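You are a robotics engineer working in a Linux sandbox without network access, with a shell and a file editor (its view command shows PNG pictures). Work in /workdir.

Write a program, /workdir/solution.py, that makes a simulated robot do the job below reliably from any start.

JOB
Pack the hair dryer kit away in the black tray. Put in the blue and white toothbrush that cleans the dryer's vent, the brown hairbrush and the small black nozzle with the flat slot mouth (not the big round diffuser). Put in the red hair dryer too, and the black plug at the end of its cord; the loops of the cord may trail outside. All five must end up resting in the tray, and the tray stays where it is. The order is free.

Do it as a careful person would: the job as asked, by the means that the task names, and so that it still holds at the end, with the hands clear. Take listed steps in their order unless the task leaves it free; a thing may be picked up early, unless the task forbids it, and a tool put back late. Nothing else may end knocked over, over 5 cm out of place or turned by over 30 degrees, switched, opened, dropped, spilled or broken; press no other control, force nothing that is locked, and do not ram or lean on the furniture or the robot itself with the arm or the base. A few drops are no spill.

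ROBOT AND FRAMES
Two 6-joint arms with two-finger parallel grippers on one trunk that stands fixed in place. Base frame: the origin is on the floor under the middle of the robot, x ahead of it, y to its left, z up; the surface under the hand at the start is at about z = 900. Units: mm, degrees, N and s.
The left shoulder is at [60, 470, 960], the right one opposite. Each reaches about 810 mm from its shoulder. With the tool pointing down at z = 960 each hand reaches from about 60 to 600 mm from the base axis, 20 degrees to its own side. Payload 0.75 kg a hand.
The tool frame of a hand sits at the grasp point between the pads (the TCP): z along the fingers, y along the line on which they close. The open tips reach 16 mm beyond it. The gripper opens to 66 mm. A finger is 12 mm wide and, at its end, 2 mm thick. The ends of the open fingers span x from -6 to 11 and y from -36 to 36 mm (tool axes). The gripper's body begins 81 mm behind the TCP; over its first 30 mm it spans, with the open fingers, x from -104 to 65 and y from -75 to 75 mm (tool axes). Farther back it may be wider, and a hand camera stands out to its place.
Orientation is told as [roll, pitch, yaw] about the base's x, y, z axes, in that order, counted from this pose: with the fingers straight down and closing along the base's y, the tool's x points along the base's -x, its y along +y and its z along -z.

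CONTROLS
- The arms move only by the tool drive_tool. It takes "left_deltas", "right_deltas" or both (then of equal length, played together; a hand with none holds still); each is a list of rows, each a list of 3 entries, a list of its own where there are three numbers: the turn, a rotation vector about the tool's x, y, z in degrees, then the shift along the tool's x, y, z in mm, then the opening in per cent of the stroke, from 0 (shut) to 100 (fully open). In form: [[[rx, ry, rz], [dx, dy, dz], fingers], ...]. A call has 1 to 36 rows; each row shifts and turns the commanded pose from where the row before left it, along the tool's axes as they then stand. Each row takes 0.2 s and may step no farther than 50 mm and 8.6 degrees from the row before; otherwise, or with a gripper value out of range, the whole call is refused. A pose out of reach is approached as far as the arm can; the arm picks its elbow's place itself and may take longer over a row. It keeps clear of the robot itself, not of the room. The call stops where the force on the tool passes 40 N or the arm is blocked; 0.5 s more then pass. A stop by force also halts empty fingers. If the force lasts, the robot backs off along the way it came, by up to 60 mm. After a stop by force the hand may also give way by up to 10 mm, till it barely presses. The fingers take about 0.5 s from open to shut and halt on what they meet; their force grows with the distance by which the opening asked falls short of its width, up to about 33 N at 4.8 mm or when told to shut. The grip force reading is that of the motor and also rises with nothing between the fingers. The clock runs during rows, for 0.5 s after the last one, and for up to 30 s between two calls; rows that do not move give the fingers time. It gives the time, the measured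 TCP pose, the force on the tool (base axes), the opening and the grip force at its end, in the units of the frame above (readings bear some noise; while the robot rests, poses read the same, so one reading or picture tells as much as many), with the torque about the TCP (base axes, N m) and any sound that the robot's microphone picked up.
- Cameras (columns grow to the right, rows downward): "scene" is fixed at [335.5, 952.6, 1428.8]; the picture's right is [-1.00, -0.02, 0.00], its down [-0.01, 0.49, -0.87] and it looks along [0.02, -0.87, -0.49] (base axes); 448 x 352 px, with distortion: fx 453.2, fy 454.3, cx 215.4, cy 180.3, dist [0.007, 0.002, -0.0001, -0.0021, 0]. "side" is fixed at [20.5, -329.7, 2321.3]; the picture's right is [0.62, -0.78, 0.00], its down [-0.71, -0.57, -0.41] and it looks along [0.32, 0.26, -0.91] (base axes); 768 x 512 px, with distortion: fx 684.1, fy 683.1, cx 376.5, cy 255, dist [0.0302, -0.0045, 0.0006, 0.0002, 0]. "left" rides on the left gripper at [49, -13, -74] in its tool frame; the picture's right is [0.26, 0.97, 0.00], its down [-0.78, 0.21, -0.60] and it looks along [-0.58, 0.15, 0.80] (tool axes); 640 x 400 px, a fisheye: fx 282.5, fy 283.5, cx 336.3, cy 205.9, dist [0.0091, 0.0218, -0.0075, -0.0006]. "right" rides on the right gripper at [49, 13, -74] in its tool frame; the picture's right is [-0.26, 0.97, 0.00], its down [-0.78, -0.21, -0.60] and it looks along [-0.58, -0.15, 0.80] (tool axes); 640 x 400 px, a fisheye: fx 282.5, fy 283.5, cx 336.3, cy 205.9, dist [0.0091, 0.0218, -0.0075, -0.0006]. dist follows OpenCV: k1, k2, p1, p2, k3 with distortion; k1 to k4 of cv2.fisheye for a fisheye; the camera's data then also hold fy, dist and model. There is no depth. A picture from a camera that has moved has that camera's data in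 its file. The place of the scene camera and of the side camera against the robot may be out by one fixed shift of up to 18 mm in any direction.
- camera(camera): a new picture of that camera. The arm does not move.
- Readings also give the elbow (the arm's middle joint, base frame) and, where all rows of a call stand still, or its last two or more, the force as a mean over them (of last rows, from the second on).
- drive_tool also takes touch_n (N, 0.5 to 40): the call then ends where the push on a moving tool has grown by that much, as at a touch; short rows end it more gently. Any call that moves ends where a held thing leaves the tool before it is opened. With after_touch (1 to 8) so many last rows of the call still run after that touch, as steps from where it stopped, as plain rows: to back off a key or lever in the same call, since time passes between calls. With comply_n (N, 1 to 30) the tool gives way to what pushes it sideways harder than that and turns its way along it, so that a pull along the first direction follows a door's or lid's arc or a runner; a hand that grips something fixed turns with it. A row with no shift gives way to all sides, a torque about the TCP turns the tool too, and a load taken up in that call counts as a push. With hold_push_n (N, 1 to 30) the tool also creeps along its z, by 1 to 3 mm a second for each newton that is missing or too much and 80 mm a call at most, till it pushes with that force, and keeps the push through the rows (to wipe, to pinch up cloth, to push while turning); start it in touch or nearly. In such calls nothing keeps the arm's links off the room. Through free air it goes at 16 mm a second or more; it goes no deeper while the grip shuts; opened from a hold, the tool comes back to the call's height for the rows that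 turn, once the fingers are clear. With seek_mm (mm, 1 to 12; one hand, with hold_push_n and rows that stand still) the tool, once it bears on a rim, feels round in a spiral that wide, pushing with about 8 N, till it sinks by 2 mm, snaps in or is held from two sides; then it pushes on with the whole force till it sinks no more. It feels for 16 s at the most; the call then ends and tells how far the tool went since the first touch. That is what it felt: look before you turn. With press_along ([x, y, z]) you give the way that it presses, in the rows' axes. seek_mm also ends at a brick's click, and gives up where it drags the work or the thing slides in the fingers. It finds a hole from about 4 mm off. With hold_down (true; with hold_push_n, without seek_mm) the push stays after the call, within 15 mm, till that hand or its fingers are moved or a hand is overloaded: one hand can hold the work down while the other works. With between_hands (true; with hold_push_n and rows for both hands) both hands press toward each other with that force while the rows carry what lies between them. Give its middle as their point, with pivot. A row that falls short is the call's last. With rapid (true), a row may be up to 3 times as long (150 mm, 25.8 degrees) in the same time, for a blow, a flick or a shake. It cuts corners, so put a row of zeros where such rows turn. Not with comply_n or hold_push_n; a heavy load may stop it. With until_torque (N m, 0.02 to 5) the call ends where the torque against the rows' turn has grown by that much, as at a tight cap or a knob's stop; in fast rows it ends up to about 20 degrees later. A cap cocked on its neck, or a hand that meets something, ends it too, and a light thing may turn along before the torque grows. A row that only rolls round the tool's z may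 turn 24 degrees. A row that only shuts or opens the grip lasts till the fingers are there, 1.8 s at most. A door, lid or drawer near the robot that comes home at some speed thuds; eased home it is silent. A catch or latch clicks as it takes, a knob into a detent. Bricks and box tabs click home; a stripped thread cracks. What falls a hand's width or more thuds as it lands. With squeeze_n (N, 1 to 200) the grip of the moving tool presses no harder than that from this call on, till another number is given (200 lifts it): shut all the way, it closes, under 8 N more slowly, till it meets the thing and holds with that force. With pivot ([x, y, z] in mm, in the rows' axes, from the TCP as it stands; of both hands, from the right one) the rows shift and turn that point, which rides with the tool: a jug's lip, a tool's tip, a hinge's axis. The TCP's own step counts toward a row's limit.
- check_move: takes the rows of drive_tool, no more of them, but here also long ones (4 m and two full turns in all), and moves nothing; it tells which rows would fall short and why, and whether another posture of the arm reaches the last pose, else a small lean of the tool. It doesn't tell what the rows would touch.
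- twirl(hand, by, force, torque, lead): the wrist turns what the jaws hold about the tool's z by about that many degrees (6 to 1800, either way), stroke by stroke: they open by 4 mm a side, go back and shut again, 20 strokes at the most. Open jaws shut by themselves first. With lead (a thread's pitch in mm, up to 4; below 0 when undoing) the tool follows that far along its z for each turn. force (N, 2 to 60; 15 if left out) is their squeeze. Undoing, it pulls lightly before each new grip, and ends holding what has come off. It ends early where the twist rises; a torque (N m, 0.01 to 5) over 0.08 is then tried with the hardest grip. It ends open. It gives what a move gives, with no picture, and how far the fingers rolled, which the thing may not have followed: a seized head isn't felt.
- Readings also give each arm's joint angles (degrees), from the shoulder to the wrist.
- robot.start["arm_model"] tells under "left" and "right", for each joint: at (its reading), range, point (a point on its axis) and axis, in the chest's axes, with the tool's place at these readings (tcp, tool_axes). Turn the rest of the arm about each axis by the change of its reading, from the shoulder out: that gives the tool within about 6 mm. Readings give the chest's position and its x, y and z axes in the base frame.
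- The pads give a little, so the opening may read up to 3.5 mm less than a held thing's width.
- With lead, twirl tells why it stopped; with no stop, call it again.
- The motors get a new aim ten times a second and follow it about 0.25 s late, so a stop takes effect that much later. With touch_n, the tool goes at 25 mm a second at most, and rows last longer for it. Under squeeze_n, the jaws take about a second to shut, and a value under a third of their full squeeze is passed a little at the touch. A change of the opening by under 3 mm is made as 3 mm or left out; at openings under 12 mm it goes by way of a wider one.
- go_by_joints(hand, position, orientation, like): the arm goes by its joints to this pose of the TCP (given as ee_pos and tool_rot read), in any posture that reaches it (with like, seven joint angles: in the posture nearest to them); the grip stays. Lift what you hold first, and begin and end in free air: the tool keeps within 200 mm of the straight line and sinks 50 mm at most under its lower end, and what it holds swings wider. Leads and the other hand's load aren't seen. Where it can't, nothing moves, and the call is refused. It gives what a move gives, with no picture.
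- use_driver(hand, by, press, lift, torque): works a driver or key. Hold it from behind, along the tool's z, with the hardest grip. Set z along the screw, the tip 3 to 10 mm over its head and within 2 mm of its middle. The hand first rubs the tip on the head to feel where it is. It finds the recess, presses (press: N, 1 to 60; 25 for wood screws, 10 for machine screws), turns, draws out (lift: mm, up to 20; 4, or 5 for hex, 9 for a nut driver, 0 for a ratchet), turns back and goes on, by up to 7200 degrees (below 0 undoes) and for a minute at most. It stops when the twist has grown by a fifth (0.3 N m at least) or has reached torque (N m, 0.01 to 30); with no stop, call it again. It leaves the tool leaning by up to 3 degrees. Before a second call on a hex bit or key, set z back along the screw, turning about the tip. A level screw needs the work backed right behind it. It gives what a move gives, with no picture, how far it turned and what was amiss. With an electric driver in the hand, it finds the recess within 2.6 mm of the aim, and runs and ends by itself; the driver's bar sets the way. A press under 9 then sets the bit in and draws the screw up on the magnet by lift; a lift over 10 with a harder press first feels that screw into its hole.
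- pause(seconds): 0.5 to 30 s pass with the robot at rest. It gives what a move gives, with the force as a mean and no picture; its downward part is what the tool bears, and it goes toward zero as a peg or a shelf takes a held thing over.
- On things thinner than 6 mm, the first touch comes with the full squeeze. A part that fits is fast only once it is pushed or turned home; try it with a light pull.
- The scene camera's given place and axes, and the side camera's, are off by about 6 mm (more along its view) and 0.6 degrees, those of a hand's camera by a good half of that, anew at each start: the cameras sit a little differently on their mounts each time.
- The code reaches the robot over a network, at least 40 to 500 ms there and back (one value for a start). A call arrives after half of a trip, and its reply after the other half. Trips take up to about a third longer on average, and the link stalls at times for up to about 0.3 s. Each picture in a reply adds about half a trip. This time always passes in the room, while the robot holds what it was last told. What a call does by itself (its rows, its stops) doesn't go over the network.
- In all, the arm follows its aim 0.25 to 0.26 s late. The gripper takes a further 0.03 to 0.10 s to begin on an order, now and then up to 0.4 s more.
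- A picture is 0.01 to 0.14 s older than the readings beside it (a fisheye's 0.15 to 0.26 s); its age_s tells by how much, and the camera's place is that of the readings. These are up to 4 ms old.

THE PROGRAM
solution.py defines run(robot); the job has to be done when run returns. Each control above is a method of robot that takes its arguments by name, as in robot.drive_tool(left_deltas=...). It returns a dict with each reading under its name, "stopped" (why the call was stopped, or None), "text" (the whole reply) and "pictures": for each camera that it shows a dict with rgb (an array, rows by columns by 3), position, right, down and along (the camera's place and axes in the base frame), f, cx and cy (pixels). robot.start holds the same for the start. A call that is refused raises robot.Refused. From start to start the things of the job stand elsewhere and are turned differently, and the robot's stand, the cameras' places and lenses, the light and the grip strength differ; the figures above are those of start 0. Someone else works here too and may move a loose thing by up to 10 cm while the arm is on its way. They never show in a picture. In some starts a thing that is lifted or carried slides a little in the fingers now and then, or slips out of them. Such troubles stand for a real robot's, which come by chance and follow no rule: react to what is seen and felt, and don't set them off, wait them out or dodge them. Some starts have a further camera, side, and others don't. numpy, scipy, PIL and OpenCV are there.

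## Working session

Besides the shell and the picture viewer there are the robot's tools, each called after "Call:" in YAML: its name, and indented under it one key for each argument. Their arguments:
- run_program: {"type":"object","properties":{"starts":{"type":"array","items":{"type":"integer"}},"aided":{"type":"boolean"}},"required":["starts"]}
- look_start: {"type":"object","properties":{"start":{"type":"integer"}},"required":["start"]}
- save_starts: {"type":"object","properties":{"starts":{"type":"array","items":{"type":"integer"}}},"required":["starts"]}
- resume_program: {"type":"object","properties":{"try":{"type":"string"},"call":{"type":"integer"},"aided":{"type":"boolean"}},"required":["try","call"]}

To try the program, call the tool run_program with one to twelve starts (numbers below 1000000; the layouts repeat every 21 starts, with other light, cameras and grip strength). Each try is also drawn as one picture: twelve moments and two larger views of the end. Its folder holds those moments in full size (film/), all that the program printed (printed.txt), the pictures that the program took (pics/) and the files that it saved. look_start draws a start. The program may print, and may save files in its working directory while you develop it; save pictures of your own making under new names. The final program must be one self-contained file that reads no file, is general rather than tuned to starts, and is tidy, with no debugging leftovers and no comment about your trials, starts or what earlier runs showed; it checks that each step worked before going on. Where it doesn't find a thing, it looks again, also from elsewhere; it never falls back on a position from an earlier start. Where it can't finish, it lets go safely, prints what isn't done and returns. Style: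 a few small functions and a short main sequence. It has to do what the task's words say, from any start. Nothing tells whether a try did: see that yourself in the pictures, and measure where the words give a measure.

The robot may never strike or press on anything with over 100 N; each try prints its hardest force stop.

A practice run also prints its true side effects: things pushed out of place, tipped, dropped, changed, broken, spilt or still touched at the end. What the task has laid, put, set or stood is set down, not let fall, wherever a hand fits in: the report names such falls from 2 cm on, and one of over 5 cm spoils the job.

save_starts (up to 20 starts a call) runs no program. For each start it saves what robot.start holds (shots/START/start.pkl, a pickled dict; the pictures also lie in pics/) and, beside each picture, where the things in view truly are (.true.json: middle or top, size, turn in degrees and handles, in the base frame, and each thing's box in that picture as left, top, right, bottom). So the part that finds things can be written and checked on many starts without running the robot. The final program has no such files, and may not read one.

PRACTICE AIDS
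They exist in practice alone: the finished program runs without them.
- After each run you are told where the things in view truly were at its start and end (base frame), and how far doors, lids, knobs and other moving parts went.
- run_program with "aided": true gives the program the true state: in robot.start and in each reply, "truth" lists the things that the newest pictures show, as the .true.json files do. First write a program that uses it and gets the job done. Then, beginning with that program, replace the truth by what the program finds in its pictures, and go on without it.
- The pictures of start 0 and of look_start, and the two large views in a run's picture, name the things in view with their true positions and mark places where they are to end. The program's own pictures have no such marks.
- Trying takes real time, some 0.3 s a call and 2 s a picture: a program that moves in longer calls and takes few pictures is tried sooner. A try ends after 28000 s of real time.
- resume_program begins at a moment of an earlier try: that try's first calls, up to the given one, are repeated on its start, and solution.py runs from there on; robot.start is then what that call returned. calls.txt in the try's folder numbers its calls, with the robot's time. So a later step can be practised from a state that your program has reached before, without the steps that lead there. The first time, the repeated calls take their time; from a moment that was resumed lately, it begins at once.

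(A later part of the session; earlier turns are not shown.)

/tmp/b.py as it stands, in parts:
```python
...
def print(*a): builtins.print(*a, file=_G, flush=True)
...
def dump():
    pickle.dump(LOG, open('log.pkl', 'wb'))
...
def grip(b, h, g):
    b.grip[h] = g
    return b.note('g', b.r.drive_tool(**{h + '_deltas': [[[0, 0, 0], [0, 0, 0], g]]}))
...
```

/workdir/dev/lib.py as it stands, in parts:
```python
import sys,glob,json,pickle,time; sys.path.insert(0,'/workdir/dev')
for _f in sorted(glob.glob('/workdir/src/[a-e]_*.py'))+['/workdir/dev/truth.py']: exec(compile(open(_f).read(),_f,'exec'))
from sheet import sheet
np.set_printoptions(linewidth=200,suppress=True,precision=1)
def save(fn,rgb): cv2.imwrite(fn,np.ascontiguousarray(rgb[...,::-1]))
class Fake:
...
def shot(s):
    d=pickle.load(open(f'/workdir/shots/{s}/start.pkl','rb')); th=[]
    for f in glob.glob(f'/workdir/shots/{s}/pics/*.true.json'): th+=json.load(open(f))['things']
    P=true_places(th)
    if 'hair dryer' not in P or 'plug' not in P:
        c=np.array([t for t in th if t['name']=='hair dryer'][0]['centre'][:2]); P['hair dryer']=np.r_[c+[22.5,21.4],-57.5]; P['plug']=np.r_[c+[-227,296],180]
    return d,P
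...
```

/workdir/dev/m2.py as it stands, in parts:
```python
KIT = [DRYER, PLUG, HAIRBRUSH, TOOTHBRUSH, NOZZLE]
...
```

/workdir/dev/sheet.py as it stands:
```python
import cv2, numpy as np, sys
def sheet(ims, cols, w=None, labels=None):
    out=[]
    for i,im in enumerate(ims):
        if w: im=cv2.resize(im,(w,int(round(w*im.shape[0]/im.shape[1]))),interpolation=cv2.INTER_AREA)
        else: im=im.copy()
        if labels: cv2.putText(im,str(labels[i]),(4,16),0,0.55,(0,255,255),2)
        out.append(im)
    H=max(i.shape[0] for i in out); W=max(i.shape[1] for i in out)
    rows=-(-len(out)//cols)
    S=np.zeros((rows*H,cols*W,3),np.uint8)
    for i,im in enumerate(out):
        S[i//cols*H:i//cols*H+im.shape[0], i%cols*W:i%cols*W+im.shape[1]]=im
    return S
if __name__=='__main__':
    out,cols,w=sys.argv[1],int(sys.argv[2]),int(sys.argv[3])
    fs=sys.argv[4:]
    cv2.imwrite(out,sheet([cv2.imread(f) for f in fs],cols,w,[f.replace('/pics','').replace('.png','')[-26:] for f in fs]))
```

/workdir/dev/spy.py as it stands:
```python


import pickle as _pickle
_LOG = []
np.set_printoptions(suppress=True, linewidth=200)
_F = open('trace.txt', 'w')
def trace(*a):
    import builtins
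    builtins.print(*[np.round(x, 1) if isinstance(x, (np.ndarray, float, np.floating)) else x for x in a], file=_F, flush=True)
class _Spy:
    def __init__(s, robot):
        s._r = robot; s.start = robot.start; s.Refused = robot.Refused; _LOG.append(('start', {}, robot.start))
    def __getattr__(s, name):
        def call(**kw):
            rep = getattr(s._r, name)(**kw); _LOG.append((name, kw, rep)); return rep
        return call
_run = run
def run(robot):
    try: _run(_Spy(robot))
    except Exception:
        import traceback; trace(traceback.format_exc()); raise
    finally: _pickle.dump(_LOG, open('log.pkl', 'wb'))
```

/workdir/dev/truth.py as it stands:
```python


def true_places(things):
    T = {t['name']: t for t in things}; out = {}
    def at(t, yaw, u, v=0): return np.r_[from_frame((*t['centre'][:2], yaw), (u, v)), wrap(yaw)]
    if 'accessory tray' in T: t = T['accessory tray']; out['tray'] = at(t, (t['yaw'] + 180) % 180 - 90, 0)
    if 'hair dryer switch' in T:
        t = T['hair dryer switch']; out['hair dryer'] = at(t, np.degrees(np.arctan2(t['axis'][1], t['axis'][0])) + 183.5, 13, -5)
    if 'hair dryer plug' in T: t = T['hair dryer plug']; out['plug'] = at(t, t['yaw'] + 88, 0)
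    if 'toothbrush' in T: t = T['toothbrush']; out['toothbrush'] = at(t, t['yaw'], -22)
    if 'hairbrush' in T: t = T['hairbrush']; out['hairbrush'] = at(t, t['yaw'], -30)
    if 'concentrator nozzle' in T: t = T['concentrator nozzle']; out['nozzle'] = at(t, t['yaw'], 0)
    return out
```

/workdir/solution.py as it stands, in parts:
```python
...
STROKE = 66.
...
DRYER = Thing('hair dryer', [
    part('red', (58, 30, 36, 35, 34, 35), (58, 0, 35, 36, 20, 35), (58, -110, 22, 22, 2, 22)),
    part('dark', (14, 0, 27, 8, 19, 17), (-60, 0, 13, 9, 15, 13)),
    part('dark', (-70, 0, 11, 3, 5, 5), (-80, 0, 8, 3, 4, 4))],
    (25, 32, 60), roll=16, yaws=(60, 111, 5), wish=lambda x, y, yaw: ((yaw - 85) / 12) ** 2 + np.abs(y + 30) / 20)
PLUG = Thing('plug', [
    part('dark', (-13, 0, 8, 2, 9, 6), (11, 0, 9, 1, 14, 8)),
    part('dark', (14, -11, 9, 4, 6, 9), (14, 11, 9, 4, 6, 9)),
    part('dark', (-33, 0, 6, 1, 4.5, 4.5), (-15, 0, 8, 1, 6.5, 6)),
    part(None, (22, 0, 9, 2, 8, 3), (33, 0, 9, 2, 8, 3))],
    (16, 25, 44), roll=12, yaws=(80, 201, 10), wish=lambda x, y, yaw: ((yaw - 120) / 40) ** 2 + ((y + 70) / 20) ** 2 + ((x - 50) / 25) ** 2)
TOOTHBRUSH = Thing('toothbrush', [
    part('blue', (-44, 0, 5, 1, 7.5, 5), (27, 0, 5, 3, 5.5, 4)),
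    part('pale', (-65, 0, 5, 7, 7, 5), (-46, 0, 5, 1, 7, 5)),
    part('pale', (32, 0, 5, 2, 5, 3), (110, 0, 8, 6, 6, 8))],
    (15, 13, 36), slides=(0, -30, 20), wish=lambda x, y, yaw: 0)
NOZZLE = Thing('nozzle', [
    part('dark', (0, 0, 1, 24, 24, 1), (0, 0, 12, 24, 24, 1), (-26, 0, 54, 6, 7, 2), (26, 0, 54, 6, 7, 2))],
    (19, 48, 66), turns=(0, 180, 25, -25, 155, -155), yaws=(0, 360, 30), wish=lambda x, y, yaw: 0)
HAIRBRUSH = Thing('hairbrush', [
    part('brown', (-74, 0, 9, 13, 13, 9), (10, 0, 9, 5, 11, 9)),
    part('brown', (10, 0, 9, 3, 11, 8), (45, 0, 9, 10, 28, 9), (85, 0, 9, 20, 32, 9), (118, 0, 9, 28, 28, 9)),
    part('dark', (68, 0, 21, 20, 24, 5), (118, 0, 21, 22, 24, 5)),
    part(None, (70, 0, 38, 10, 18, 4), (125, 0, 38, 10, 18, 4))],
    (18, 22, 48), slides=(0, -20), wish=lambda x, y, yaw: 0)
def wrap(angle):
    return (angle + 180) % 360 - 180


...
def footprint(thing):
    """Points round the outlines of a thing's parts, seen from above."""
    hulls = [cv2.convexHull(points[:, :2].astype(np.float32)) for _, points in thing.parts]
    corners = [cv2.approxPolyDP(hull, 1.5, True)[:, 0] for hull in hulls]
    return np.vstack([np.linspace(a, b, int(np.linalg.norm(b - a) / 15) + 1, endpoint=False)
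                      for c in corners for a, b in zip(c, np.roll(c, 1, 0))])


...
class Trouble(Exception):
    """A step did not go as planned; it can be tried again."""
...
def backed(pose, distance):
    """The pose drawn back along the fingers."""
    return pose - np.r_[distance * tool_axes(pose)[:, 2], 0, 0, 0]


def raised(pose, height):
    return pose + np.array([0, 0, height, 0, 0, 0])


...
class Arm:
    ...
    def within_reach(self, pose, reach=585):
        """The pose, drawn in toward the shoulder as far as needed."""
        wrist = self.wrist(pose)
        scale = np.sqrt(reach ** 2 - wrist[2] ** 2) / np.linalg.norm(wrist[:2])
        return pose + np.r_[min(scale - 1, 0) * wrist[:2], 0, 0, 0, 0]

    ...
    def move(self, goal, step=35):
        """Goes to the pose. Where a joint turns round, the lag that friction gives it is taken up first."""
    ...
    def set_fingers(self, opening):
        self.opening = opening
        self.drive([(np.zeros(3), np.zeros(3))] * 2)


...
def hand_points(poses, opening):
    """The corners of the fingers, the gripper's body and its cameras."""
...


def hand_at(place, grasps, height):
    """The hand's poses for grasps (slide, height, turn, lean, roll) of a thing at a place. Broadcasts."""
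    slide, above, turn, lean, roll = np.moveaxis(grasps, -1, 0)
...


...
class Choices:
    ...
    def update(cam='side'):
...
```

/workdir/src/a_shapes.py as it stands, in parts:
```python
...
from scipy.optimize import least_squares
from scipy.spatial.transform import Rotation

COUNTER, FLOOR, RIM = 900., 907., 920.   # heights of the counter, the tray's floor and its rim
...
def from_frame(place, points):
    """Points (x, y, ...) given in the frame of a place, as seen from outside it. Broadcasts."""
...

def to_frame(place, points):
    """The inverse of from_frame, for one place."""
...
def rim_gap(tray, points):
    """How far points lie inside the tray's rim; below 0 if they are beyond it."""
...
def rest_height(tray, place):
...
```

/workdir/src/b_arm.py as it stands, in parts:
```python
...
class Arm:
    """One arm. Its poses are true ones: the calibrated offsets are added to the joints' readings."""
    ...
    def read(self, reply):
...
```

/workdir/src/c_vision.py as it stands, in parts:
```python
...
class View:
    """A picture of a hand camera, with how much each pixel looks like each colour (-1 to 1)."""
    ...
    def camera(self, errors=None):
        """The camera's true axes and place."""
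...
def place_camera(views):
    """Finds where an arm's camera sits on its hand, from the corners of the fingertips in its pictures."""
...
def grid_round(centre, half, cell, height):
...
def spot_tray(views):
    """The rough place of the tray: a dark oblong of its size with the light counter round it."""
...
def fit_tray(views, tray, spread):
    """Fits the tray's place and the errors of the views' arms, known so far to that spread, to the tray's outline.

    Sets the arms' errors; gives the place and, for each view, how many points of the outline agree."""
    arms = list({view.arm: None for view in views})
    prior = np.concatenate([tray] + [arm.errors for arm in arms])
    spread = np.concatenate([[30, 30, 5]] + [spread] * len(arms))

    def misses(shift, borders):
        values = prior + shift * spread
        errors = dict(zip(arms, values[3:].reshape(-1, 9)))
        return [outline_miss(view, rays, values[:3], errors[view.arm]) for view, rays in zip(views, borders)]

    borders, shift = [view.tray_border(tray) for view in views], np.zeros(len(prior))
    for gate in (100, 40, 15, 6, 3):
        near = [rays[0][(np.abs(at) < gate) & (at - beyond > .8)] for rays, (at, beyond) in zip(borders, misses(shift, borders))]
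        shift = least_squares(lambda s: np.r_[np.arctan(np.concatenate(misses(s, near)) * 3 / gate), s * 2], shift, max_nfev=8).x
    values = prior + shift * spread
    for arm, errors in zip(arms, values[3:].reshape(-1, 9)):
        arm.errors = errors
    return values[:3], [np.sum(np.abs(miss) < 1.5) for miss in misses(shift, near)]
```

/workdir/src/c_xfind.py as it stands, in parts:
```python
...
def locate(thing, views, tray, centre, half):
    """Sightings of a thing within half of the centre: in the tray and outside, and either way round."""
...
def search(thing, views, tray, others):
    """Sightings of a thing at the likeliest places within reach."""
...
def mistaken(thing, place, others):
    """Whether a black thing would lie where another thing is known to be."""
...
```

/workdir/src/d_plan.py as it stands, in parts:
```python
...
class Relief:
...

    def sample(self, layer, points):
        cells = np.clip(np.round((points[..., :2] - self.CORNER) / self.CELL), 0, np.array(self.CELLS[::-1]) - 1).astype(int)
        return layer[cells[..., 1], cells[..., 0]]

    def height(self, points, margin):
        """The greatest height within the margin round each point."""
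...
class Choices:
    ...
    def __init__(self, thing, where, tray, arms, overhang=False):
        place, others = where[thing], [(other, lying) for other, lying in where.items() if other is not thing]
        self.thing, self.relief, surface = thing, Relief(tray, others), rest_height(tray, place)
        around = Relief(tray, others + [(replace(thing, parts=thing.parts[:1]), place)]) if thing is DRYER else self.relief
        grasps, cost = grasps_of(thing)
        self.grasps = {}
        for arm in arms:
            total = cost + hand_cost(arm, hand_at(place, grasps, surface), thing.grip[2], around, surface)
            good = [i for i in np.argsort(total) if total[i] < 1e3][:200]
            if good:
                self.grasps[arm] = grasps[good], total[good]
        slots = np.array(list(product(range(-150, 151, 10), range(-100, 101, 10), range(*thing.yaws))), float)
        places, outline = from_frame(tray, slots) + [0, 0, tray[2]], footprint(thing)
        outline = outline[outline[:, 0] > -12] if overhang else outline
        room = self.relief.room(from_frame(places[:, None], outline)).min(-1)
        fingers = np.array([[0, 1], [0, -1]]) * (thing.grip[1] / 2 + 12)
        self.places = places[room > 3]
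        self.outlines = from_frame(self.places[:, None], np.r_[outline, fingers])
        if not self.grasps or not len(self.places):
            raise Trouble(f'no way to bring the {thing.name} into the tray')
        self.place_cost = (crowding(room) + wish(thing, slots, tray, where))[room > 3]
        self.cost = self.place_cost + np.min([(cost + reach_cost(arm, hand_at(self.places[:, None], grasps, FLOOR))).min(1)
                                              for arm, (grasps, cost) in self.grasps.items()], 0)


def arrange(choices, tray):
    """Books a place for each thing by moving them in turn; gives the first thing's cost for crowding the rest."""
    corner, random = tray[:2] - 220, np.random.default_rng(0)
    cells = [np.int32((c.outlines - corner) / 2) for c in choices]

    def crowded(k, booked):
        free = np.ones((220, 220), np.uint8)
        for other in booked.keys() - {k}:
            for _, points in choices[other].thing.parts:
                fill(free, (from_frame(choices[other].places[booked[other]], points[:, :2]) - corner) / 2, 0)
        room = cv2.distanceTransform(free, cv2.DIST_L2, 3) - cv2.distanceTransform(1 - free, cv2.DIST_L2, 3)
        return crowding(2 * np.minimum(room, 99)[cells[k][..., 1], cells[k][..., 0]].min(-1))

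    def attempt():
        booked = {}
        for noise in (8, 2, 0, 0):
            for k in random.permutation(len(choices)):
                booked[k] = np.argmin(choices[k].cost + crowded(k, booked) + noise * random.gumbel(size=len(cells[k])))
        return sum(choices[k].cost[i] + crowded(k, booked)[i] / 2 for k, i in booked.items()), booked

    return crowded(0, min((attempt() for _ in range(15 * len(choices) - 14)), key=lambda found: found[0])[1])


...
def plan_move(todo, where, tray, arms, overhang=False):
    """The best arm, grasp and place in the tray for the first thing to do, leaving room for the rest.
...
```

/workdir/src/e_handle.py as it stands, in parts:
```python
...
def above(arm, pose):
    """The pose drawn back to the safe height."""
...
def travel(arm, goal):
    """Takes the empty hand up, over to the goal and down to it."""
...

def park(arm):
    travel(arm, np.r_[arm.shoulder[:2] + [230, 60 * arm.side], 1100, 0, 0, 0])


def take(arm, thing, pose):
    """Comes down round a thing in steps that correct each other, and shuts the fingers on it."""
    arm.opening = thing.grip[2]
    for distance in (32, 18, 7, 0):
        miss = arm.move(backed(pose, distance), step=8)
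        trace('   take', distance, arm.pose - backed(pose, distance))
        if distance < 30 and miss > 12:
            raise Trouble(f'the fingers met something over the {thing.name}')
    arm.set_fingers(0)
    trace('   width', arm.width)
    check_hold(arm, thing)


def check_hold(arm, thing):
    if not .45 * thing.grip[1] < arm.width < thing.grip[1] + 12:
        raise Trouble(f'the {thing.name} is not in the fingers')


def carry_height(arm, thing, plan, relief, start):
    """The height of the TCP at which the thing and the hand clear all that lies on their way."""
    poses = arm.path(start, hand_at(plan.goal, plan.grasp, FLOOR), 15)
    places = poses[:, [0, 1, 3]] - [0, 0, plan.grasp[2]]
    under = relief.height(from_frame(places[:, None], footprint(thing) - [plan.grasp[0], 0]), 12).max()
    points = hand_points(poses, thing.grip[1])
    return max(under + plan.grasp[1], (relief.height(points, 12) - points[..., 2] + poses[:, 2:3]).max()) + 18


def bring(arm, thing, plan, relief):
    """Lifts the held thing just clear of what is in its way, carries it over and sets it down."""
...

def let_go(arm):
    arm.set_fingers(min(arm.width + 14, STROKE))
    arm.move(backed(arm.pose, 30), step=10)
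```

View /workdir/v/a.png

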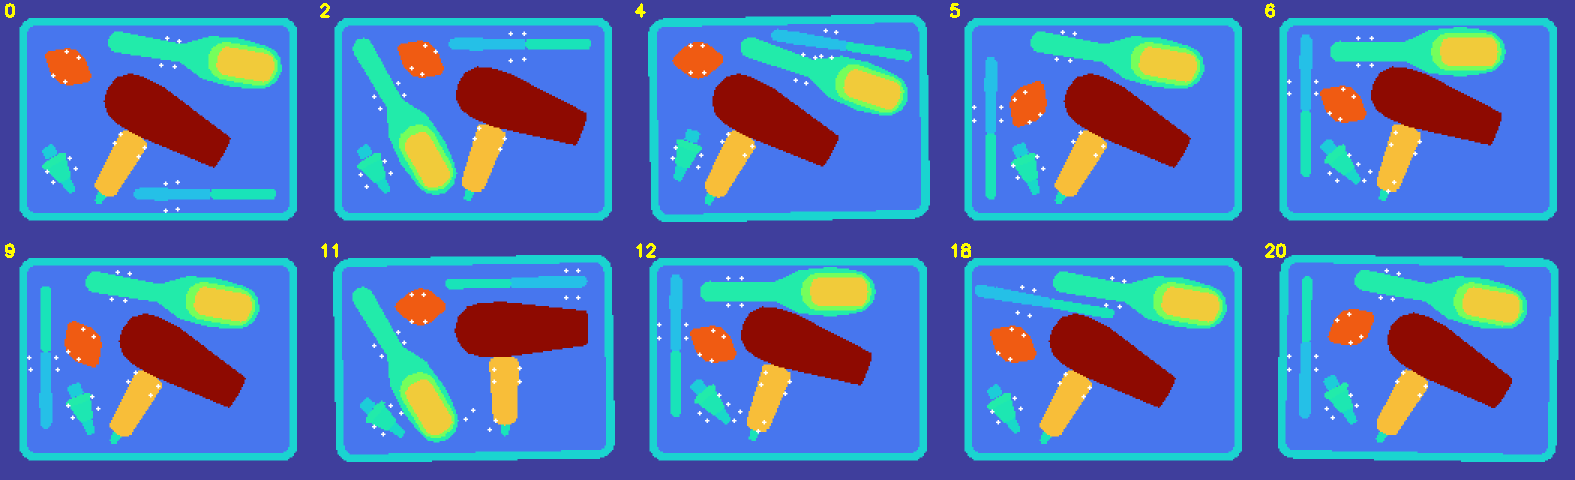

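```bash
cd /workdir/dev; cat > p2.py <<'E'
from lib import *
import inspect
src=open('/workdir/src/d_plan.py').read(); a=src.index('def arrange('); b=src.index('Plan = ')
exec(src[a:b].replace("    return crowded(0, min((attempt() for _ in range(15 * len(choices) - 14)), key=lambda found: found[0])[1])",
"""    A=sorted((attempt() for _ in range(15 * len(choices) - 14)), key=lambda found: found[0]); B=A[0][1]
    print([round(a[0]) for a in A[:8]],[(choices[k].thing.name[:6],to_frame(tray,choices[k].places[i]).round().tolist(),round(choices[k].cost[i]),round(crowded(k,B)[i])) for k,i in sorted(B.items())])
    return crowded(0,B)"""))
d,P=shot(6); arms=[Arm(Fake(d),n) for n in('left','right')]; tray=P['tray']
where={t:P[t.name] for t in KIT}; where[DRYER]=from_frame(tray,np.array([-50,-90,65.]))
for k,t in enumerate(KIT):
    p=plan_move(KIT[k:],where,tray,arms); where[t]=p.goal; print(t.name,p.cost,to_frame(tray,p.goal))
E
python p2.py
```

```text
hair dryer 12.128275054330878 [-20. -30.  70.]
plug 19.743759271097836 [-100.  -60.  130.]
hairbrush 97.23212536662615 [-30.  90.   0.]
toothbrush 9.306122448979592 [-150.   40.  270.]
nozzle 5.127551020408164 [-100.   20.  150.]
```

```bash
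cd /workdir/dev; sed -i 's/^exec(src\[a:b\].replace("    return crowded(0, min((attempt() for _ in range(15 \* len(choices) - 14)), key=lambda found: found\[0\])\[1\])",/exec(src[a:b].replace("    return crowded(0, min((attempt() for _ in range(15 * len(choices) - 14)), key=lambda found: found[0])[1])",/' p2.py; grep -n "def arrange" -A24 ../src/d_plan.py | tail -12; grep -n "^Plan\|^def \|^class " ../src/d_plan.py
```

```text
130-    def attempt():
131-        booked = {}
132-        for noise in (8, 2, 0, 0):
133-            for k in random.permutation(len(choices)):
134-                booked[k] = np.argmin(choices[k].cost + crowded(k, booked) + noise * random.gumbel(size=len(cells[k])))
135-        return sum(choices[k].cost[i] + crowded(k, booked)[i] / 2 for k, i in booked.items()), booked
136-
137-    return crowded(0, min((attempt() for _ in range(15 * len(choices) - 14)), key=lambda found: found[0])[1])
138-
139-
140-Plan = namedtuple('Plan', 'cost arm grasp goal')
141-
5:class Relief:
34:def hand_points(poses, opening):
42:def hand_at(place, grasps, height):
49:def grasps_of(thing):
59:def reach_cost(arm, poses):
65:def hand_cost(arm, poses, opening, relief, surface):
74:def crowding(room):
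78:def wish(thing, slots, tray, where):
89:class Choices:
117:def arrange(choices, tray):
140:Plan = namedtuple('Plan', 'cost arm grasp goal')
143:def plan_move(todo, where, tray, arms, overhang=False):
```

```bash
cd /workdir/dev; sed -i 's/^    return crowded(0,B)"""))/    return crowded(0,B)"""),sys.modules["lib"].__dict__)/' p2.py; sed -i 's/print(\[round(a\[0\])/import builtins; print([round(a[0])/' p2.py; sed -i 's/^d,P=shot(6)/import lib; lib.tray=shot(6)[1]["tray"]\nd,P=shot(6)/' p2.py; python p2.py
```

```text
[154, 154, 156, 156, 156, 158, 158, 161] [('hair d', [-20.0, -30.0, 70.0], 10, 2), ('plug', [-110.0, -70.0, 110.0], 121, 8), ('hairbr', [20.0, 90.0, 350.0], 8, 10), ('toothb', [-150.0, 10.0, 270.0], 1, 3), ('nozzle', [-100.0, 80.0, 150.0], 0, 2)]
hair dryer 12.128275054330878 [-20. -30.  70.]
[29, 29, 29, 29, 29, 30, 30, 30] [('plug', [-90.0, -70.0, 110.0], 15, 0), ('hairbr', [20.0, 90.0, 350.0], 8, 2), ('toothb', [-150.0, -30.0, 90.0], 1, 2), ('nozzle', [-100.0, 60.0, 30.0], 1, 5)]
plug 19.743759271097836 [-100.  -60.  130.]
[15, 15, 15, 15, 15, 16, 16, 16] [('hairbr', [20.0, 90.0, 350.0], 8, 4), ('toothb', [-150.0, -40.0, 90.0], 4, 0), ('nozzle', [-100.0, 70.0, 60.0], 0, 3)]
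hairbrush 97.23212536662615 [-30.  90.   0.]
[8, 8, 8, 8, 8, 8, 8, 8] [('toothb', [-150.0, -30.0, 90.0], 3, 0), ('nozzle', [-90.0, 0.0, 150.0], 5, 0)]
toothbrush 9.306122448979592 [-150.   40.  270.]
[2] [('nozzle', [-100.0, 10.0, 120.0], 2, 0)]
nozzle 5.127551020408164 [-100.   20.  150.]
```

```bash
cd /workdir; python - <<'E'
p='src/d_plan.py'; s=open(p).read()
a=s.index("class Relief:"); b=s.index("    def sample(")
s=s[:a]+'''@cache
def profile(thing):
    """A map of how high a thing stands, round its origin."""
    grid, heights = grid_round((0, 0), 160, 2, 1), 0
    for _, points in thing.parts:
        faces = ConvexHull(points).equations
        levels = -grid @ faces[:, [0, 1, 3]].T / np.where(np.abs(faces[:, 2]) > 1e-6, faces[:, 2], 1e-6)
        top, bottom = levels[..., faces[:, 2] >= -1e-6].min(-1), levels[..., faces[:, 2] < -1e-6].max(-1)
        heights = np.maximum(heights, top * (top >= bottom))
    return np.float32(heights)


class Relief:
    """A map of how high the counter, the tray and the things on them stand."""
    CORNER, CELL, CELLS = np.array([100., -800.]), 2., (850, 400)

    def __init__(self, tray, lying):
        grid = np.stack(np.meshgrid(*map(np.arange, self.CELLS[::-1])), -1) * self.CELL + self.CORNER
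        gap = rim_gap(tray, grid)
        self.heights = np.select([gap > 0, gap > -11], [FLOOR, RIM], COUNTER).astype(np.float32)
        for thing, place in lying:
            layer = cv2.remap(profile(thing), np.float32(to_frame(place, grid) / 2 + 80), None, cv2.INTER_NEAREST)
            self.heights = np.maximum(self.heights, (layer + rest_height(tray, place)) * (layer > 0), dtype=np.float32)

'''+s[b:]
s=s.replace("[(replace(thing, parts=thing.parts[:1]), place)]","[(BARREL, place)]")
open(p,'w').write(s)
p='src/a_shapes.py'; s=open(p).read()
s=s.replace("from scipy.spatial.transform","from scipy.spatial import ConvexHull\nfrom scipy.spatial.transform")
s=s.replace("KIT = [","BARREL = replace(DRYER, parts=DRYER.parts[:1])\nKIT = [")
open(p,'w').write(s)
p='src/e_handle.py'; s=open(p).read()
s=s.replace("- [plan.grasp[0], 0]), 12).max()","- [plan.grasp[0], 0]), 8).max()").replace("relief.height(points, 12)","relief.height(points, 6)").replace(".max()) + 18",".max()) + 16")
open(p,'w').write(s)
E
cd dev; export OMP_NUM_THREADS=1; time python p1.py 0 2 4 5 6 9 11 12 18 20
```

```text
0 tray [470. 130.   0.]
   hair d r c  26 [-40 -40  60] room 14 g [ 0  0 35  4] str 573 583 h36 t6
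   plug   l c   9 [-130  -70  120] room 22 g [  0 180  20  -8] str 573 471 h36 t2
   hairbr l c   9 [ 10  80 350] room 16 g [  0   0 -10  -8] str 350 554 h72 t1
   toothb l c  10 [ 40 -90  10] room 16 g [ 0  0 30 -8] str 424 575 h94 t0
   nozzle l c   0 [-120   60  300] room 30 g [0 0 0 0] str 394 450 h36 t0
2 tray [470.  30.   0.]
   hair d r c  10 [ 20 -30  70] room 18 g [ 0  0 30 -4] str 566 570 h36 t6
   plug   r c   5 [-130  -70  120] room 22 g [0 0 0 0] str 494 550 h36 t2
   hairbr l c   6 [-110   30  300] room 12 g [0 0 0 0] str 455 546 h94 t1
   toothb l c  11 [ 20  90 350] room 16 g [-50 180   5  -4] str 537 569 h36 t0
   nozzle l c   7 [-60  60  30] room 13 g [ 0  0 10 -4] str 384 535 h36 t0
4 tray [567.  79.   1.]
   hair d r c  35 [-70 -40  61] room 12 g [ 0  0 35 12] str 577 593 h36 t6
   plug   r c  27 [-140  -60   91] room 18 g [  0   0  15 -12] str 568 578 h36 t2
   hairbr l c  16 [ 20  60 341] room 16 g [ 0  0 20 -8] str 539 582 h36 t1
   toothb l c  19 [ 20 100 351] room 8 g [ 0  0 25  8] str 534 562 h36 t0
   nozzle l c   2 [-120   80  181] room 20 g [  0 180   0   4] str 447 545 h36 t0
5 tray [520.  80.   0.]
   hair d r c  33 [-20 -40  60] room 14 g [ 0  0 35 12] str 577 595 h36 t6
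   plug   r c  12 [-100  -70  110] room 25 g [  0   0  15 -12] str 568 572 h36 t2
   hairbr l c  13 [ 10  90 350] room 10 g [ 0  0  5 -8] str 463 568 h36 t1
   toothb l c   7 [-150   10  270] room 18 g [  0 180   0   8] str 567 545 h72 t0
   nozzle l c   6 [-90  50 210] room 21 g [  0 180   5   0] str 425 536 h41 t0
6 tray [520. 130.   0.]
   hair d r c  34 [-50 -90  65] room 0 g [ 0  0 35 16] str 584 583 h36 t6
   hair d l c  18 [-30 -40  60] room 14 g [  0 180  15  12] str 574 562 h29 t3
   plug   l c  20 [-100  -40  110] room 20 g [  0 180  25  -8] str 586 495 h46 t2
   hairbr l c  12 [ 20  90 350] room 10 g [0 0 5 0] str 456 561 h36 t1
   toothb l c   7 [-150  -20   90] room 18 g [0 0 0 8] str 553 532 h41 t0
   nozzle l c   2 [-100   60  300] room 22 g [  0 180   0   4] str 384 504 h36 t0
9 tray [520.  80.   0.]
   hair d r c  33 [-20 -40  60] room 14 g [ 0  0 35 12] str 577 595 h36 t5
   plug   r c  12 [-100  -70  110] room 25 g [  0   0  15 -12] str 568 572 h36 t2
   hairbr l c  13 [ 10  90 350] room 10 g [ 0  0  5 -8] str 509 568 h36 t1
   toothb l c  12 [-150  -20   90] room 18 g [ 20 180  25  -8] str 570 489 h94 t0
   nozzle l c   1 [-100   50  120] room 22 g [  0 180   0  -4] str 452 539 h36 t0
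11 tray [447. 137.   1.]
   hair d r c  32 [ 10 -90  66] room 0 g [ 0  0 35 16] str 584 582 h36 t5
   hair d l c   5 [ 40 -20  91] room 22 g [  0 180  15   8] str 573 538 h29 t3
   plug   r c  13 [-100  -80  171] room 33 g [  0 180  20  12] str 522 574 h36 t2
   hairbr l c   5 [-80  30 301] room 18 g [0 0 5 0] str 351 461 h94 t1
   toothb l c   9 [-10 100   1] room 18 g [-25   0   5   8] str 562 468 h36 t0
   nozzle l c   1 [-130  -10  241] room 22 g [  0 180   0   4] str 464 487 h41 t0
12 tray [520. 130.   0.]
   hair d r c  34 [-50 -90  65] room 0 g [ 0  0 35 16] str 584 584 h36 t5
   hair d l c  18 [-30 -40  60] room 14 g [  0 180  15  12] str 574 562 h29 t3
   plug   l c  20 [-100  -40  110] room 20 g [  0 180  25  -8] str 586 495 h46 t2
   hairbr l c  12 [ 20  90 350] room 10 g [0 0 5 0] str 488 562 h36 t1
   toothb l c   7 [-150  -20   90] room 18 g [0 0 0 8] str 565 532 h41 t0
   nozzle l c   3 [-100   60  300] room 22 g [  0 180  -5   4] str 416 489 h39 t0
18 tray [470. 130.   0.]
   hair d r c  26 [-40 -40  60] room 14 g [ 0  0 35  4] str 573 583 h36 t5
   plug   l c   9 [-130  -70  120] room 22 g [  0 180  20  -8] str 572 471 h36 t2
   hairbr l c   9 [ 10  80 350] room 16 g [  0   0 -10  -8] str 369 555 h36 t1
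   toothb l c  20 [ 80 -90 180] room 11 g [ 20 180  35  -4] str 487 573 h93 t0
   nozzle l c   0 [-120   50  300] room 30 g [0 0 0 0] str 295 457 h36 t0
20 tray [448. 129.  -1.]
   hair d r c  24 [-10 -40  59] room 14 g [ 0  0 35  4] str 573 586 h36 t6
   plug   l c  10 [-100  -60  109] room 34 g [  0 180  20  -8] str 572 476 h36 t2
   hairbr l c  13 [ 20  90 349] room 10 g [ 0  0 -5 -8] str 457 528 h36 t1
   toothb l c   7 [-150  -20   89] room 18 g [  0 180   0  -8] str 560 488 h94 t0
   nozzle l c   0 [-90  40  29] room 26 g [  0 180   0   0] str 329 468 h36 t0

real	0m56.014s
user	1m28.517s
sys	0m7.383s
```

```bash
cd /workdir; python - <<'E'
p='src/e_handle.py'; s=open(p).read()
s=s.replace('''def park(arm):
    travel(arm, np.r_[arm.shoulder[:2] + [230, 60 * arm.side], 1100, 0, 0, 0])
''','''def park(arm):
    pose = np.r_[arm.shoulder[:2] + [230, 60 * arm.side], 1100, 0, 0, 0]
    if np.linalg.norm(arm.pose[:3] - pose[:3]) > 30:
        travel(arm, pose)


def look(arm):
    arm.read(arm.robot.pause(seconds=.5))
    return View(arm, arm.robot.camera(camera=arm.name)['pictures'][arm.name])


def tour(arm, poses, middle=(0, 0)):
    """Views from poses, which are given for the left arm and counted from the middle."""
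    views = []
    for pose in np.array(poses) * [1, arm.side, 1, arm.side, 1, arm.side] + [*middle[:2], 0, 0, 0, 0]:
        with suppress(Trouble):
            travel(arm, arm.within_reach(pose, 575))
            views.append(look(arm))
    return views
''')
a=s.index("def check_hold"); b=s.index("def carry_height")
s=s[:a]+'''def holds(arm, thing):
    return arm.opening == 0 and .45 * thing.grip[1] < arm.width < thing.grip[1] + 12


def check_hold(arm, thing):
    if not holds(arm, thing):
        raise Trouble(f'the {thing.name} is not in the fingers')


def held_at(poses, grasp):
    """The places of a thing that is held with the grasp by a hand at the poses."""
    places = poses[..., [0, 1, 3]] - [0, 0, grasp[2]]
    return from_frame(places, (-grasp[0], 0, 0)) + places * [0, 0, 1]


'''+s[b:]
a=s.index("    places = poses[:, [0, 1, 3]]"); b=s.index("    points = hand_points(poses, thing.grip[1])")
s=s[:a]+"    under = relief.height(from_frame(held_at(poses, plan.grasp)[:, None], footprint(thing)), 8).max()\n"+s[b:]
a=s.index("def let_go")
s=s[:a]+'''def let_go(arm, thing, plan, relief):
    """Opens the fingers a little and draws back. A thing that is still in the air is lowered first."""
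    under = relief.height(from_frame(held_at(arm.pose, plan.grasp), footprint(thing)), 0).max()
    if holds(arm, thing) and arm.pose[2] > under + plan.grasp[1] + 8:
        with suppress(Trouble):
            arm.move(raised(arm.pose, under + plan.grasp[1] - arm.pose[2]), step=6)
    arm.set_fingers(min(max(arm.width, thing.grip[1]) + 14, STROKE))
    arm.move(arm.within_reach(backed(arm.pose, 35), 598), step=10)
'''
open(p,'w').write(s)
E
cat > src/f_job.py <<'E'


# ---------------------------------------------------------------- the job

SWEEP = [(250, 380, 1170, 0, 5, 0), (300, 380, 1170, 0, 28, 0), (450, 370, 1120, 0, 32, 0), (400, 260, 1120, 90, 0, 0),
         (330, 150, 1120, -10, 15, 0)]
ROUND_TRAY = [(-170, 20, 1110, -10, 20, 0), (-70, 50, 1090, -75, 12, 0), (-80, 80, 1080, -130, 0, 10), (-40, 130, 1090, -30, 25, 0),
              (-70, 40, 1090, 50, 0, -10)]
ERRORS = np.array([1, .6, .6, 3, 3, 3, .35, .35, .35])   # how far an arm's errors may be from zero


def apart(thing, first, second):
    """How far the points of a thing lie apart at two places, at the most."""
    return np.linalg.norm(from_frame(first, footprint(thing)) - from_frame(second, footprint(thing)), axis=1).max()


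class Scene:
    """The arms, and where the tray and the things were last seen."""

    def __init__(self, robot):
        self.arms = [Arm(robot, 'left'), Arm(robot, 'right')]
        self.tray, self.where = None, {}

    def use(self, arm):
        for other in self.arms:
            if other is not arm:
                park(other)
        return arm

    def others(self, thing):
        return [(other, place) for other, place in self.where.items() if other is not thing]

    def unpacked(self):
        return [thing for thing in KIT if thing not in self.where or rim_gap(
            self.tray, from_frame(self.where[thing], footprint(thing))).min() < -6]

    def note(self, thing, sightings):
        """Takes the best sighting for the thing's place; with no good one, the thing is lost."""
        sightings = sorted((s for s in sightings if not mistaken(thing, s.place, self.others(thing))), key=rank)
        trace('   note', thing.name, *[f'{s.score:.2f} {np.round(s.place)}' for s in sightings[:3]], truth(thing))
        before = self.where.pop(thing, np.zeros(3))
        if sightings and sightings[0].score > thing.enough:
            self.where[thing] = place = sightings[0].place
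            if thing is NOZZLE:   # it is the same when turned round
                place[2] = before[2] + wrap(2 * (place[2] - before[2])) / 2

    def follow(self, thing, views, half):
        self.note(thing, locate(thing, views, self.tray, self.where[thing], half))

    def follow_tray(self, views):
        place, agreeing = fit_tray(views, self.tray, ERRORS / 1e3)
        trace('   tray', place - self.tray, agreeing, truth(None))
        if agreeing > 100 and np.linalg.norm((place - self.tray) * [1, 1, 4]) > 8:
            self.tray = place


def survey(scene):
    """Looks over the counter with both hands, calibrates them on the tray and finds the things."""
    views, first = [], scene.tray is None
    for arm in scene.arms:
        sweep = tour(scene.use(arm), SWEEP)
        place_camera(sweep)
        views += sweep
    tray = spot_tray(views)
    for arm in scene.arms[::-1]:
        views += tour(scene.use(arm), ROUND_TRAY, tray)
    tray, agreeing = fit_tray(views, tray, ERRORS if first else ERRORS / 5)
    trace('survey', tray, agreeing, truth(None), *[x for a in scene.arms for x in (a.errors, a.eye)])
    if agreeing < 500:
        raise Trouble('the tray is not found')
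    scene.tray, scene.where = tray, {}
    for thing in DRYER, HAIRBRUSH, TOOTHBRUSH, NOZZLE, PLUG:
        scene.note(thing, search(thing, views, tray, scene.others(thing)))


def aim(scene, thing, plan):
    """Hovers over a thing until it is seen just where it was expected; gives the pose for the grasp."""
    arm, planned = plan.arm, scene.where[thing]

    def pose():
        return hand_at(scene.where[thing], plan.grasp, rest_height(scene.tray, scene.where[thing]))

    travel(arm, above(arm, pose()))
    for count in range(5):
        expected = scene.where[thing]
        scene.follow(thing, [look(arm)], 100)
        if thing not in scene.where or apart(thing, scene.where[thing], planned) > 25:
            raise Trouble(f'the {thing.name} is not where it was')
        if count and apart(thing, scene.where[thing], expected) < 12:
            return pose()
        arm.move(arm.within_reach(backed(pose(), 65), 595), step=20)
    raise Trouble(f'the {thing.name} is not seen clearly')


def pack(scene, todo):
    """Brings the first of these things into the tray, and looks at where it has come to lie."""
    thing, plan = todo[0], plan_move(todo, scene.where, scene.tray, scene.arms)
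    trace('PLAN', thing.name, plan.arm.name, plan.cost, 'grasp', plan.grasp, 'goal', plan.goal, to_frame(scene.tray, plan.goal))
    arm, relief = scene.use(plan.arm), Relief(scene.tray, scene.others(thing))
    pose = aim(scene, thing, plan)
    try:
        take(arm, thing, pose)
        bring(arm, thing, plan, relief)
    finally:
        scene.where[thing] = held_at(arm.pose, plan.grasp)
        let_go(arm, thing, plan, relief)
        travel(arm, above(arm, arm.pose))
        views = [look(arm)] + tour(arm, ROUND_TRAY[:1], scene.tray)
        scene.follow_tray(views)
        scene.follow(thing, views, 70)


def inspect(scene):
    """Looks at the tray and all that should be in it."""
    views = tour(scene.use(scene.arms[0]), ROUND_TRAY[:4], scene.tray)
    scene.follow_tray(views)
    for thing in KIT:
        scene.follow(thing, views, 30)


def run(robot):
    scene, surveys = Scene(robot), 0
    for _ in range(25):
        try:
            todo = [thing for thing in scene.unpacked() if thing in scene.where]
            if len(scene.where) < len(KIT) and surveys < 4:
                surveys += 1
                survey(scene)
            elif todo:
                pack(scene, todo)
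            elif len(scene.where) < len(KIT):
                break
            else:
                inspect(scene)
                if not scene.unpacked():
                    break
        except (Trouble, robot.Refused) as trouble:
            print(f'Trying again: {trouble}.')
            trace('TROUBLE', trouble)
    for arm in scene.arms:
        with suppress(Trouble, robot.Refused):
            park(arm)
    missing = [thing.name for thing in scene.unpacked()]
    print(f'Not done: not seen in the tray: {", ".join(missing)}.' if missing else 'Done: all five things lie in the tray.')
E
python - <<'E'
p='/workdir/src/c_vision.py'; s=open(p).read()
s=s.replace("gives the place and, for each view, how many points of the outline agree.","gives the place and how many points of the outline agree with it.")
s=s.replace("return values[:3], [np.sum(np.abs(miss) < 1.5) for miss in misses(shift, near)]","return values[:3], np.sum(np.abs(np.concatenate(misses(shift, near))) < 1.5)")
open(p,'w').write(s)
p='/workdir/dev/spy.py'; s=open(p).read()
s=s.replace("class _Spy:","""_TRUE = {}
def truth(thing):
    return 'TRUE ' + str(np.round(_TRUE.get(thing.name if thing else 'tray', 0)))
class _Spy:""")
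s=s.replace("_LOG.append((name, kw, rep)); return rep","_LOG.append((name, kw, rep))\n            if rep.get('pictures') and 'truth' in rep: _TRUE.update(true_places(rep['truth']))\n            return rep")
s=s.replace("import pickle as _pickle","import pickle as _pickle\n_STATE = []\n_look = look\ndef look(arm):\n    v = _look(arm); _STATE.append((arm.name, arm.errors, arm.eye)); trace('   look', len(_STATE) - 1, 'call', len(_LOG) - 1, arm.name, arm.pose) if len(_STATE) > 20 else 0; return v")
s=s.replace("finally: _pickle.dump(_LOG, open('log.pkl', 'wb'))","finally: _pickle.dump(_LOG, open('log.pkl', 'wb')); _pickle.dump(_STATE, open('state.pkl', 'wb'))")
open(p,'w').write(s)
p='/workdir/dev/lib.py'; s=open(p).read()
s=s.replace("[a-e]_*.py","[a-f]_*.py").replace("from sheet import sheet","from sheet import sheet\ndef trace(*a): pass\ndef truth(t): return ''")
open(p,'w').write(s)
E
cat > dev/build.sh <<'E'
cd /workdir; cat src/[a-f]_*.py dev/truth.py dev/spy.py > solution.py; python -m pyflakes solution.py 2>/dev/null; python -c "import ast;ast.parse(open('solution.py').read())"; wc -l solution.py
E
bash dev/build.sh
```

```text
957 solution.py
```

Call:
run_program:
  starts: [2,6]
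  aided: true

```text
start 2: the program ran to its end; ended at 1149 s after 581 calls; force stops 0; side effects: none; picture: runs/011_start2/film.png
truly, at the start (base frame, mm): toothbrush middle [544.0, 228.0, 908.0], turned 3.0 degrees; accessory tray middle [470.0, 30.0, 910.0], turned -90.0 degrees; hairbrush middle [488.0, 430.0, 920.0], turned -56.0 degrees; concentrator nozzle middle [342.0, 232.0, 928.0], turned -19.0 degrees; hair dryer plug middle [376.0, -140.0, 909.0], turned 92.0 degrees; hair dryer middle [600.0, -436.0, 921.0], turned 130.0 degrees; hair dryer cord middle [440.0, -316.0, 905.0]
truly, at the end (base frame, mm): toothbrush middle [562.0, -73.0, 912.0], turned -7.0 degrees; accessory tray middle [479.0, 22.0, 910.0], turned -91.0 degrees; hairbrush middle [382.0, 28.0, 930.0], turned -71.0 degrees; concentrator nozzle middle [450.0, 22.0, 932.0], turned 99.0 degrees; hair dryer plug middle [380.0, -50.0, 912.0], turned 75.0 degrees; hair dryer middle [545.0, -33.0, 930.0], turned -130.0 degrees; outlet switch middle [646.0, 595.0, 1017.0], turned to -12.0 degrees (shut -12.0, open 12.0); hair dryer cord middle [412.0, -254.0, 909.0]
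truly, parts that move: hair dryer switch slides from 0 (shut) to 22 (open) mm: 0 at the start, 0 to 0 on the way, 0 at the end; fan wheel turns from 0 (shut) to 360 (open) degrees: 0 at the start, -9.1 to 0 on the way, -7.6 at the end; outlet switch turns from -12 (shut) to 12 (open) degrees: -12 at the start, -12 to -12 on the way, -12 at the end
Trying again: the hair dryer is not where it was.
Trying again: the hair dryer is not where it was.
Trying again: the hair dryer is not where it was.
Trying again: the hair dryer is not where it was.
Trying again: the plug is not where it was.
Trying again: the plug is not where it was.
Not done: not seen in the tray: plug, nozzle.

start 6: the program ran to its end; ended at 1068 s after 484 calls; force stops 0; side effects: none; picture: runs/011_start6/film.png
truly, at the start (base frame, mm): toothbrush middle [585.0, 340.0, 908.0], turned -16.0 degrees; accessory tray middle [520.0, 130.0, 910.0], turned -90.0 degrees; hairbrush middle [432.0, 483.0, 920.0], turned 150.0 degrees; concentrator nozzle middle [372.0, 344.0, 928.0], turned 4.0 degrees; hair dryer plug middle [426.0, -40.0, 909.0], turned 92.0 degrees; hair dryer middle [650.0, -336.0, 921.0], turned 130.0 degrees; hair dryer cord middle [491.0, -216.0, 905.0]
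truly, at the end (base frame, mm): toothbrush middle [436.0, 143.0, 912.0], turned -81.0 degrees; accessory tray middle [520.0, 130.0, 910.0], turned -90.0 degrees; hairbrush middle [568.0, 214.0, 924.0], turned -11.0 degrees; concentrator nozzle middle [405.0, 104.0, 932.0], turned 150.0 degrees; hair dryer plug middle [420.0, 43.0, 914.0], turned 71.0 degrees; hair dryer middle [559.0, 90.0, 931.0], turned -101.0 degrees; hair dryer cord middle [460.0, -180.0, 909.0]; outlet switch middle [696.0, 695.0, 1017.0], turned to -12.0 degrees (shut -12.0, open 12.0)
truly, parts that move: outlet switch turns from -12 (shut) to 12 (open) degrees: -12 at the start, -12 to -12 on the way, -12 at the end; fan wheel turns from 0 (shut) to 360 (open) degrees: 0 at the start, -0.2 to 2.4 on the way, 2.4 at the end; hair dryer switch slides from 0 (shut) to 22 (open) mm: 0 at the start, 0 to 0 on the way, 0 at the end
Trying again: the hair dryer is not where it was.
Trying again: the hair dryer is not where it was.
Trying again: the plug is not where it was.
Trying again: the plug is not where it was.
Trying again: the plug is not where it was.
Trying again: the nozzle is not where it was.
Not done: not seen in the tray: plug, nozzle.
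```

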